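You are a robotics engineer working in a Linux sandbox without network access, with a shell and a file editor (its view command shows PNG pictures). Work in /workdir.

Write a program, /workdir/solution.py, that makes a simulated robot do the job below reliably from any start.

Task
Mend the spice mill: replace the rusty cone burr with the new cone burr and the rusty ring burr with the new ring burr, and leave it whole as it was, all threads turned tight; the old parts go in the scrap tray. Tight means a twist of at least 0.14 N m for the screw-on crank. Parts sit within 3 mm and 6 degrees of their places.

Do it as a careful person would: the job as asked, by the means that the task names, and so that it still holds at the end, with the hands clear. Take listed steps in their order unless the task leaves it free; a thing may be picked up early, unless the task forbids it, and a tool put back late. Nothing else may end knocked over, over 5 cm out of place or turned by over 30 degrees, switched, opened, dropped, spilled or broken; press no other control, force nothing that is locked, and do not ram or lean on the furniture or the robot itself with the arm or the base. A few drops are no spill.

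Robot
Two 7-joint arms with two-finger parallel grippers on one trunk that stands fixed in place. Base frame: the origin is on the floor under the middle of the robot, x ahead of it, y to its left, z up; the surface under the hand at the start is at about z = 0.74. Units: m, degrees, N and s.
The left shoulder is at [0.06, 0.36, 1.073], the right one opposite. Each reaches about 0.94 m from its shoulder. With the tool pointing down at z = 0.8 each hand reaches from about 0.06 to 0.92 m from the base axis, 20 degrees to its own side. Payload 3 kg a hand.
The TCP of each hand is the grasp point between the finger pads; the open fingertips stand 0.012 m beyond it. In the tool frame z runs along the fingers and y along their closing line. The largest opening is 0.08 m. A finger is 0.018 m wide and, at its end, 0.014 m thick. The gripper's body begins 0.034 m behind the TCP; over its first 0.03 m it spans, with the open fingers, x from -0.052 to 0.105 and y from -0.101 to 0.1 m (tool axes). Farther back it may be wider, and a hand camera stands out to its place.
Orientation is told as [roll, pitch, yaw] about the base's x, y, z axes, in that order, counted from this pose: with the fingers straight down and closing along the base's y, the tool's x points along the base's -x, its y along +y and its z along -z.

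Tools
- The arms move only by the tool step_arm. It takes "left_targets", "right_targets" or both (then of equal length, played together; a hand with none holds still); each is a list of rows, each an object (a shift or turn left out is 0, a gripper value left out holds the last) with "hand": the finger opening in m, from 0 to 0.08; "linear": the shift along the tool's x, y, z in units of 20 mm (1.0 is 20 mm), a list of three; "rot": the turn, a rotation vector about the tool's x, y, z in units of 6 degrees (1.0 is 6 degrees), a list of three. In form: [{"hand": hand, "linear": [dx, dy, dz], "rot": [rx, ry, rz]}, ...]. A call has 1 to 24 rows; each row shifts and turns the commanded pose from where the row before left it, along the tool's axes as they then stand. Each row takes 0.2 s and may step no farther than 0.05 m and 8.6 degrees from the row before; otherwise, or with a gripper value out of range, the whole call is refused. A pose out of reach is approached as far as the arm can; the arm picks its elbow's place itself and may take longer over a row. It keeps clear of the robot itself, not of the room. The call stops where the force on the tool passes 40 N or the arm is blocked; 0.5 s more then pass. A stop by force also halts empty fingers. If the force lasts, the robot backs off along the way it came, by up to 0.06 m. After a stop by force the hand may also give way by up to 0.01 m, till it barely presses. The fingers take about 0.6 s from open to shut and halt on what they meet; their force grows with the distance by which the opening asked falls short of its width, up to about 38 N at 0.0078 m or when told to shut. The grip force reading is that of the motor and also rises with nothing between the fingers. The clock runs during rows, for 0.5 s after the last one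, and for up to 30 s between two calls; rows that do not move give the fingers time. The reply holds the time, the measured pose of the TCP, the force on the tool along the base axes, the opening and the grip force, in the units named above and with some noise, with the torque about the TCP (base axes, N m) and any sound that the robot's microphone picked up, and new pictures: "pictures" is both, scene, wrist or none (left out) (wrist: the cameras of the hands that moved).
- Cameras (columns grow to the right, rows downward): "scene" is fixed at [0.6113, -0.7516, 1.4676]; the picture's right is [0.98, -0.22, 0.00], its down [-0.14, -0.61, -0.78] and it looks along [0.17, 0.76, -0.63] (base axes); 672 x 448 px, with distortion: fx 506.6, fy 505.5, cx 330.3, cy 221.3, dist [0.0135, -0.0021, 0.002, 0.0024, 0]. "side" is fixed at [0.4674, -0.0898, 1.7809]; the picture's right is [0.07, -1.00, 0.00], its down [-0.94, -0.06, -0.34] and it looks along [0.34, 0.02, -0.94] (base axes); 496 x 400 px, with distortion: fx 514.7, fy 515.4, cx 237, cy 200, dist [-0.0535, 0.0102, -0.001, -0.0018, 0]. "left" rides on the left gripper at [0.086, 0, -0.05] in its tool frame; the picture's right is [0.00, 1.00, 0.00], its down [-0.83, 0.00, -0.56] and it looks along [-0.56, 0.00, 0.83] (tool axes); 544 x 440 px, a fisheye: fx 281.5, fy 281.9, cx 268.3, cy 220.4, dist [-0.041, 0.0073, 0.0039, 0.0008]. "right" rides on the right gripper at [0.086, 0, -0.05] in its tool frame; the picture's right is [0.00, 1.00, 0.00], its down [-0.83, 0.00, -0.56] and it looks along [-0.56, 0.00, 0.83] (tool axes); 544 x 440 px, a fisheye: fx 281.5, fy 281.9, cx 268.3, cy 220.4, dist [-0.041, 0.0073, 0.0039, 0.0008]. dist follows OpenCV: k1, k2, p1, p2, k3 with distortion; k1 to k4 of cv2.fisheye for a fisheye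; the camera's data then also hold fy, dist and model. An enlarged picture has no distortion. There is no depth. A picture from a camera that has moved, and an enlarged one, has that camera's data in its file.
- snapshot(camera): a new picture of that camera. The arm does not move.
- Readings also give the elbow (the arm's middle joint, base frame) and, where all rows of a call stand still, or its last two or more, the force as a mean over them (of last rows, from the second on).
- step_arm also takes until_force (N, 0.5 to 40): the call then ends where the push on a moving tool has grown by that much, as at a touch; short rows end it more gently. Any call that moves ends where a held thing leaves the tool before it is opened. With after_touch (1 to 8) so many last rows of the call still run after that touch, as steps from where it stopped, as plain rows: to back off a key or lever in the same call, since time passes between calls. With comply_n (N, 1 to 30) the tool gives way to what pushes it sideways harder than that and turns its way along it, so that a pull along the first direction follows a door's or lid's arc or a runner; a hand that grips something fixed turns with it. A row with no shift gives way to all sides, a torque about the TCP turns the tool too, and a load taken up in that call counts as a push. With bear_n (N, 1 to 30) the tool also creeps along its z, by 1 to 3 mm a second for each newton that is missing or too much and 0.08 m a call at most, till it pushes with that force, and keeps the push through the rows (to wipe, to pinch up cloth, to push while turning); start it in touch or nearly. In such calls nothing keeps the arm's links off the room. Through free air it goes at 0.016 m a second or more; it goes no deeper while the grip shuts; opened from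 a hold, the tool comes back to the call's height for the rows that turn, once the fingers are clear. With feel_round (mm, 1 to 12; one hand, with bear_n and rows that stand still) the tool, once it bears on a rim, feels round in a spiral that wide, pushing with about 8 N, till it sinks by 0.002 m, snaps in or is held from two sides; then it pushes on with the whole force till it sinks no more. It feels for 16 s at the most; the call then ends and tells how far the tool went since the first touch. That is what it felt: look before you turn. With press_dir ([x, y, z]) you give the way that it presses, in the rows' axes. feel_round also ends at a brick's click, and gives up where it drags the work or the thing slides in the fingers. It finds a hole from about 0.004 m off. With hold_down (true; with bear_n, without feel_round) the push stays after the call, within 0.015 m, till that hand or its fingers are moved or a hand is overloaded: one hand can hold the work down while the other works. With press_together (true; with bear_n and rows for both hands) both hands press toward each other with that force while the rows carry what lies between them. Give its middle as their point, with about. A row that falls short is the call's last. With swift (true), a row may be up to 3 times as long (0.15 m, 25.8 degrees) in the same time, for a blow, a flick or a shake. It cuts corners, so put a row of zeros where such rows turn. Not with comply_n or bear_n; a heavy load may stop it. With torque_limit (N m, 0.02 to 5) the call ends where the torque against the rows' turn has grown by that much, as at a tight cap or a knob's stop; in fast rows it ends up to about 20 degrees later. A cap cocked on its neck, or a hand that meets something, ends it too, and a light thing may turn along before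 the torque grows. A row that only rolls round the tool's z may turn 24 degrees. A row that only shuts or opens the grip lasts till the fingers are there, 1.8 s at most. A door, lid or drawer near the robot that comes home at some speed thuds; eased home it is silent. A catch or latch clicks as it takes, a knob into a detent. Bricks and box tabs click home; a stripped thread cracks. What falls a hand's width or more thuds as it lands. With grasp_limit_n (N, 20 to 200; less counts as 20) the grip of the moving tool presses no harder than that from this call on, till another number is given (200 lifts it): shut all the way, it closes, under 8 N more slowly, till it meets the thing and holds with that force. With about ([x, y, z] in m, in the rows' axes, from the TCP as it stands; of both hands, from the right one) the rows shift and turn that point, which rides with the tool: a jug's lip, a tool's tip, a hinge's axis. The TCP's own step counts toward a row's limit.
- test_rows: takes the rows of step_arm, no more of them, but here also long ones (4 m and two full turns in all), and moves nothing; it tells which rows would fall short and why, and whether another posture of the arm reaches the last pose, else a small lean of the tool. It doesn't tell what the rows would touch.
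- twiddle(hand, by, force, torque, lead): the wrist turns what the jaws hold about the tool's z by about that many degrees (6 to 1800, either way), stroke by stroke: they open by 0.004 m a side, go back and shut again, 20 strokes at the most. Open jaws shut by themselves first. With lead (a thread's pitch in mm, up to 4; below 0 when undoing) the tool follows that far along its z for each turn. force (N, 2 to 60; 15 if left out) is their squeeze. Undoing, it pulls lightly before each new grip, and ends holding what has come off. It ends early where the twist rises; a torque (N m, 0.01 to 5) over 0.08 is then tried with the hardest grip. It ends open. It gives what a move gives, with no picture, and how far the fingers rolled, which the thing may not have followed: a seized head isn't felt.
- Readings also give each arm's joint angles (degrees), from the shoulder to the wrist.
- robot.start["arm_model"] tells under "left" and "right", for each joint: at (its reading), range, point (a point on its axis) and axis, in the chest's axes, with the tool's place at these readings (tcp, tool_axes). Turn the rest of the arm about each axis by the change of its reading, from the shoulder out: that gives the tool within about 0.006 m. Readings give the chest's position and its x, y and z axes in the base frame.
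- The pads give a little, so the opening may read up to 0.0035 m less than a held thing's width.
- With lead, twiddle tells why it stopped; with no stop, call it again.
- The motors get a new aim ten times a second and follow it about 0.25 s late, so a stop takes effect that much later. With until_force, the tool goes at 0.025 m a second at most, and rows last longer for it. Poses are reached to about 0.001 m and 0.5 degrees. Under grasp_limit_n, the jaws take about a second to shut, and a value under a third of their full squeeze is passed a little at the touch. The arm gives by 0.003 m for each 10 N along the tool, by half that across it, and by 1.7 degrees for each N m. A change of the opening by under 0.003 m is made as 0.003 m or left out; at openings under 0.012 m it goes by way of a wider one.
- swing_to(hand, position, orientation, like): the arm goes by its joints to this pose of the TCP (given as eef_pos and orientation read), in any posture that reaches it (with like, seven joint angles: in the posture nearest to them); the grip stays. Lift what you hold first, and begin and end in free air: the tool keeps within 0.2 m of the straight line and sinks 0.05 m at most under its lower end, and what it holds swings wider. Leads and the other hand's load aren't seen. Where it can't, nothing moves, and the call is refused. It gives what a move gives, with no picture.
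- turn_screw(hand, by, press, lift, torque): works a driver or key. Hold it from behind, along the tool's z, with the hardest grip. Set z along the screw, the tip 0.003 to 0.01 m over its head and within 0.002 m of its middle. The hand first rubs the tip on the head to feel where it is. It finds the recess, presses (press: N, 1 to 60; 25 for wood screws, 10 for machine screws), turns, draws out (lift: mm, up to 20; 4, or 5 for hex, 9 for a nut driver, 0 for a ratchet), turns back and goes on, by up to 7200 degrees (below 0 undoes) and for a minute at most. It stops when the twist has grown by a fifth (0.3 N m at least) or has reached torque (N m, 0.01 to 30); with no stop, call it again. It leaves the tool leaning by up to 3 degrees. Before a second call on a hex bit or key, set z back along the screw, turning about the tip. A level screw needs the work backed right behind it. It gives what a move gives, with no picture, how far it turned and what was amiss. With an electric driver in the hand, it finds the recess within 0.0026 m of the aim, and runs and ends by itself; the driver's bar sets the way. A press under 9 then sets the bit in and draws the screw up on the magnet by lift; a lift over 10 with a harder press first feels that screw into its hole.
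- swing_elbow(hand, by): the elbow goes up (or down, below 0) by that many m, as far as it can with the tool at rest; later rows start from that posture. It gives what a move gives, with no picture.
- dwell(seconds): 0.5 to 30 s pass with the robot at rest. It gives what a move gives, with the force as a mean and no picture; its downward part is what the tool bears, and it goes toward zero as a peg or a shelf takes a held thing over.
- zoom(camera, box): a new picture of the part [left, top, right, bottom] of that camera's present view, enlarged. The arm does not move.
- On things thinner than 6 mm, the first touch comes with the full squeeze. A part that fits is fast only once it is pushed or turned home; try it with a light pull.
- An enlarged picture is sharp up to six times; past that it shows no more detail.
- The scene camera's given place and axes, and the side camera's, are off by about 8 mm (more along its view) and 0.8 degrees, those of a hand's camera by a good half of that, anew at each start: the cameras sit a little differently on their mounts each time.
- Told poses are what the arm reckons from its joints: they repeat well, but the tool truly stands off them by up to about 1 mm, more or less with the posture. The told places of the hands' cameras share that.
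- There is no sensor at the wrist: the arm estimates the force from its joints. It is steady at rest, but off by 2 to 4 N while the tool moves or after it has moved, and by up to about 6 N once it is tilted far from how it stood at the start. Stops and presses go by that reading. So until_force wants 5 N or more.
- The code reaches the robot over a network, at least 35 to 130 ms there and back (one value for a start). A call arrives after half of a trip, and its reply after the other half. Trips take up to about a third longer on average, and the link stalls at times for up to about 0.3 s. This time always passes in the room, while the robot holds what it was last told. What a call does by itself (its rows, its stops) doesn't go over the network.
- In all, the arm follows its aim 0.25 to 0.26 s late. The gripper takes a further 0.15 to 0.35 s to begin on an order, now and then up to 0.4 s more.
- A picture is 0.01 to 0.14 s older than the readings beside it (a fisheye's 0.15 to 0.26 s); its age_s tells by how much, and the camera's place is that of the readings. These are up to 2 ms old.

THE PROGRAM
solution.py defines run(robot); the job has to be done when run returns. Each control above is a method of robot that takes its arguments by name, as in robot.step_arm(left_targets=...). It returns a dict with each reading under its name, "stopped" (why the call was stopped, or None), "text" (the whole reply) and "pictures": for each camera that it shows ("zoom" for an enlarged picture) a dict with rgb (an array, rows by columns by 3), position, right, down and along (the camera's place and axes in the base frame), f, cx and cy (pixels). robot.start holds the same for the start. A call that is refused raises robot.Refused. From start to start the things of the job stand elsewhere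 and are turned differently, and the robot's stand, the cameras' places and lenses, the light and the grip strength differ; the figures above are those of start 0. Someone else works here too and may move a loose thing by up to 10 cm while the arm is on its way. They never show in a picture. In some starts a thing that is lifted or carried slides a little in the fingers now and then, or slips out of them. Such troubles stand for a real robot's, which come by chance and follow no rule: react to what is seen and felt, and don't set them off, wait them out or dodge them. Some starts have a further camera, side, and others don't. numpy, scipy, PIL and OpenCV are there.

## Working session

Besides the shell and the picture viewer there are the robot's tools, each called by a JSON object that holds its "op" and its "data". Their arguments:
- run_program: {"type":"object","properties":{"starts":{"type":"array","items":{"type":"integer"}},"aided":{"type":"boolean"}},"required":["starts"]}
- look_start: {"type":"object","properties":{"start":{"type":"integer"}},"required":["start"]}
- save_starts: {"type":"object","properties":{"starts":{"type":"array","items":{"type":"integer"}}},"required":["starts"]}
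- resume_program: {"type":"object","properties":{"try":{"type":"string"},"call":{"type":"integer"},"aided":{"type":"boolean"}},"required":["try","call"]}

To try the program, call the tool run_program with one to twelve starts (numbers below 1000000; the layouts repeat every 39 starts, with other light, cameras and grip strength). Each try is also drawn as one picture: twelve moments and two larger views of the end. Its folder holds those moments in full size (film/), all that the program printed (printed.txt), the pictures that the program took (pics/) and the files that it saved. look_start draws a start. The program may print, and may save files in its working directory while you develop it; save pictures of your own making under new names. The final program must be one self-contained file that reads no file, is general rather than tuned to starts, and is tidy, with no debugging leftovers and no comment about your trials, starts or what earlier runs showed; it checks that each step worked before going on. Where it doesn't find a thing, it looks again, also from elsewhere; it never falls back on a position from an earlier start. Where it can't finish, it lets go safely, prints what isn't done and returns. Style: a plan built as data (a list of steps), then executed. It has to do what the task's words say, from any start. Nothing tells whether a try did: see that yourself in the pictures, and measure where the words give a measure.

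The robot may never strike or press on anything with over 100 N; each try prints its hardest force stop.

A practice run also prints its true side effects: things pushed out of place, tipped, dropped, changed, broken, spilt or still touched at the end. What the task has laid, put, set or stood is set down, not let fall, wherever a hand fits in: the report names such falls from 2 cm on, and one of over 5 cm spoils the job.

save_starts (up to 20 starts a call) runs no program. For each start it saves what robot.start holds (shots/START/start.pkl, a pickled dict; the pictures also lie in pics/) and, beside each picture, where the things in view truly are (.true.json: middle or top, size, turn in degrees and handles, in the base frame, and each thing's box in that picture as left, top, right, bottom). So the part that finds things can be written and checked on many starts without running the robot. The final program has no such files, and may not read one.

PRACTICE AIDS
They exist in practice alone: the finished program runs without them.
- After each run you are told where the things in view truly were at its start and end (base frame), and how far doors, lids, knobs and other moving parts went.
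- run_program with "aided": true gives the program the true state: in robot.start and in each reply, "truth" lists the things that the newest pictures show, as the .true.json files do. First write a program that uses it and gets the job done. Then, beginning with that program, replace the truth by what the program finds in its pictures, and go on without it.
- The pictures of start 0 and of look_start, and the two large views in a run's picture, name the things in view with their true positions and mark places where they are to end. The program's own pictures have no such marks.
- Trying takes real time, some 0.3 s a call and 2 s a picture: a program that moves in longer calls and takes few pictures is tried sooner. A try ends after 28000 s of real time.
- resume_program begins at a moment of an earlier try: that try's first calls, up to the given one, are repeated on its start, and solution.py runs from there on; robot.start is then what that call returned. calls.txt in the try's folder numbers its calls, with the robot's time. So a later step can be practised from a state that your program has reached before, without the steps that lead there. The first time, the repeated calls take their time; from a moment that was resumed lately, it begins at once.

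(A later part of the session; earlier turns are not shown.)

```bash
cd /workdir && cmp solution.py final_v5.py && cmp solution.py runs/065_start59/solution.py && echo same && python3 - <<'E'
from PIL import Image, ImageDraw
S=[59,61,64,68,69,70,72,123,128,131,133,160]
W,H=480,400
out=Image.new('RGB',(4*W,3*H))
import glob
for i,s in enumerate(S):
    f=sorted(glob.glob(f'runs/065_start{s}/film/*.png'))[-1]
    im=Image.open(f).convert('RGB'); w,h=im.size
    im=im.crop((int(.22*w),int(.08*h),int(.72*w),int(.705*h))).resize((W,H),Image.LANCZOS)
    ImageDraw.Draw(im).text((6,6),str(s),fill='yellow'); out.paste(im,((i%4)*W,(i//4)*H))
out.save('m_end65.png')
E
grep -n "open(\|pickle\|truth\|log(\|start[0-9]\|TODO\|debug" solution.py; grep -n "#" solution.py | sed -n 25,80p | cut -c1-170; python3 -m pyflakes solution.py 2>&1 | head; for s in 59 61 64 68 69 70 72 123 128 131 133 160; do echo -n "$s:$(grep -c 'left the tool' runs/065_start$s/printed.txt) "; done
```

```text
same
323:        self.colour = np.log(cv2.GaussianBlur(self.rgb.astype(np.float32), (0, 0), 1) + 4)
485:# whether tilting the hand up (1) or down (-1) rights the part; how good a way it is; how far above the axis it is
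487:# a way to rest: height of the foot, tilt of the axis along the yaw, turn about the axis; how far the tilt may vary
497:        self.doubts, self.tried = [], []    # places and grasps that were tried since it was last taken up
498:        self.cramped = []                   # places where it lay and could not be stood up
501:        self.slant = np.zeros(4)            # lean, spin and tips beyond those of its rest, if it is propped up
502:        self.astray = False                 # whether it was lost and has not been taken up since
503:        self.hangs = []                     # ways in which it can hang askew on the shaft
594:    by_faces = Grip(0.012, 0.036, [90, 270], [0], 0, 0.1, lift=0.019)   # at its top, or a finger goes into the bore
602:    by_foot = Grip(-0.001, 0.037, [0, 180], [0], 0, 0.03)   # for when its neck is in a corner
896:# what a hand goes somewhere for: the part, how wide the fingers stand, and how far it has to roll there
1014:            merits *= (2 + np.cos(np.radians(targets[:, 3] - turns[0]))) / 3    # its top towards the robot
1338:            if retries:     # the thread starts true only if the crank comes straight down on it
1419:        except Exception as trouble:    # whatever the cause, nothing may stay in the hands
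python3.13: No module named pyflakes
59:0 61:0 64:0 68:1 69:2 70:0 72:0 123:1 128:2 131:2 133:0 160:0 
```

View /workdir/m_end65.png

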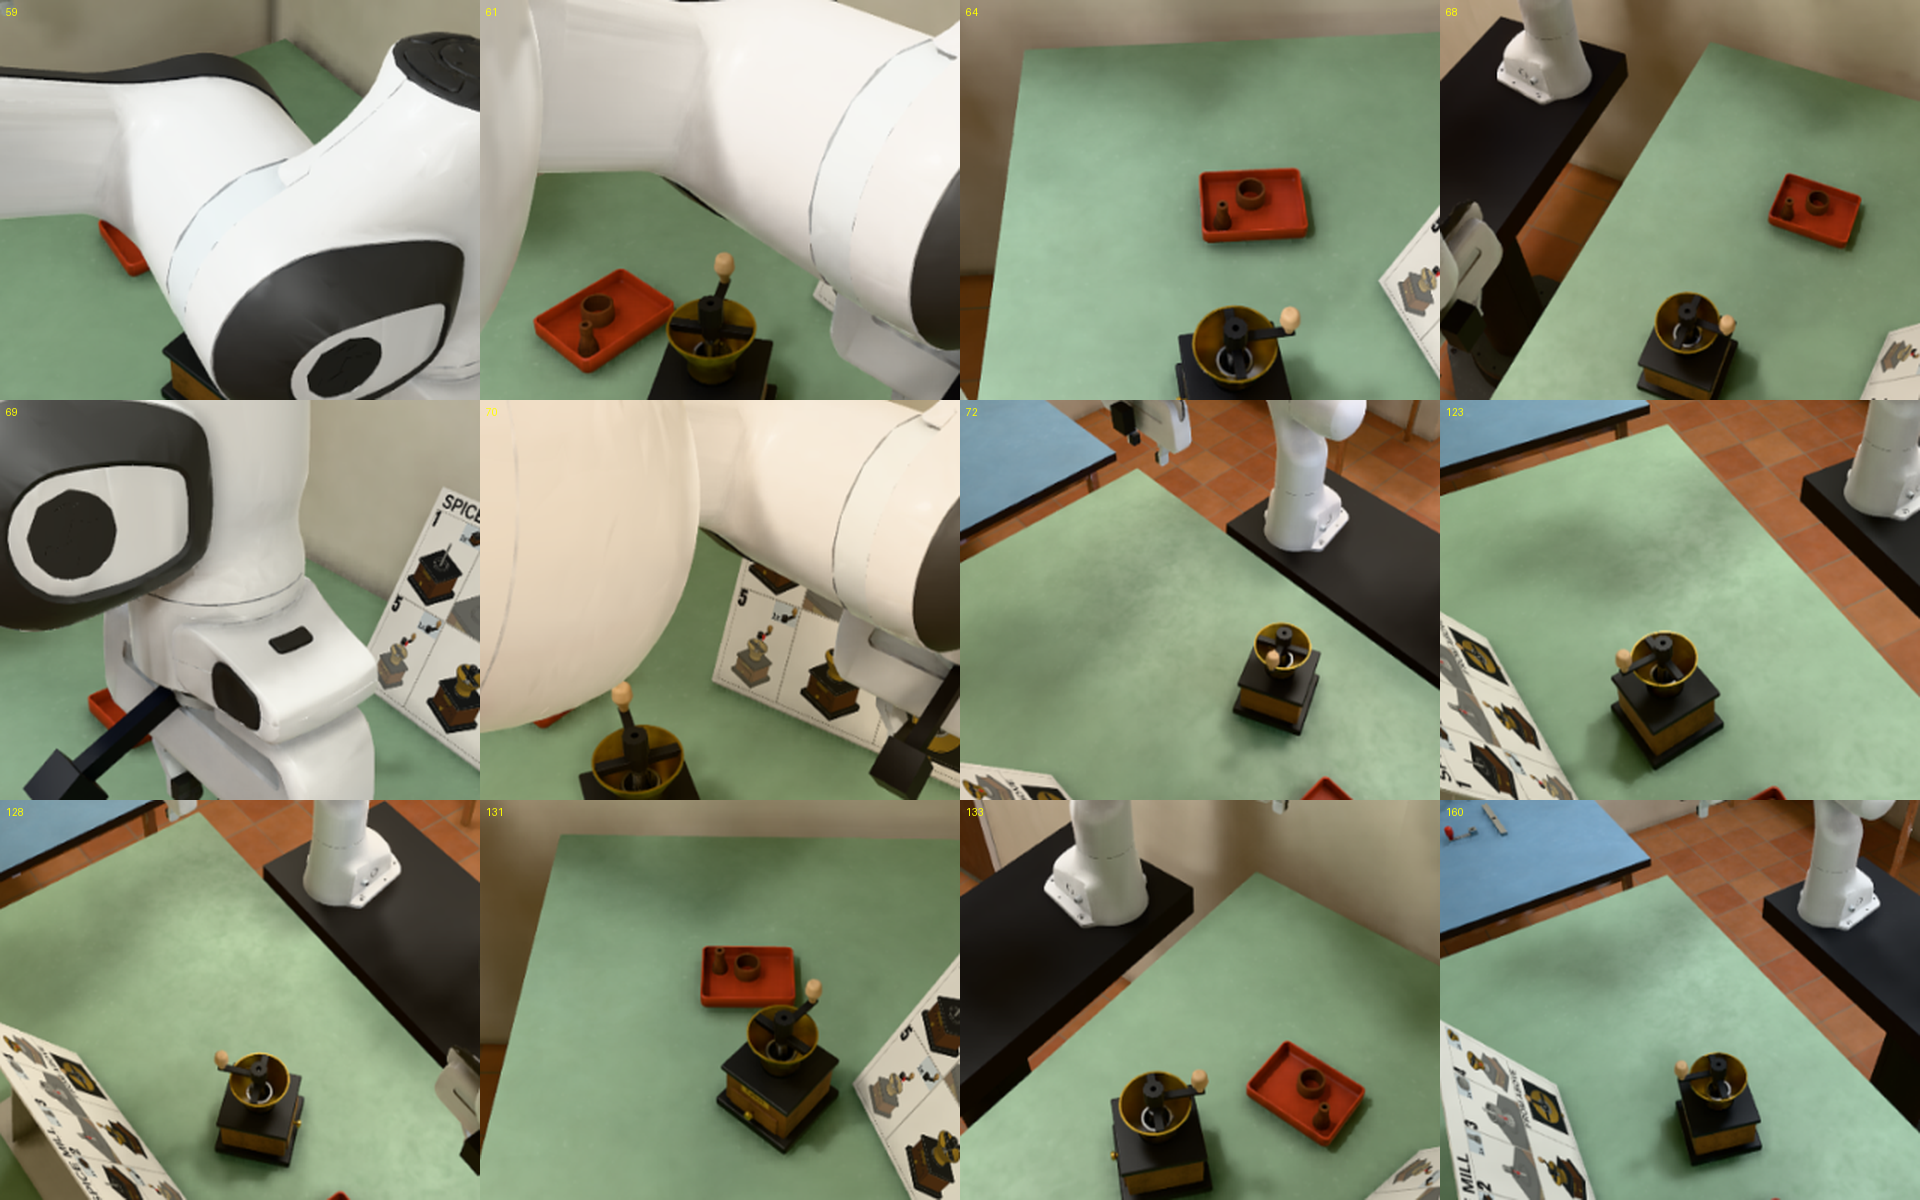

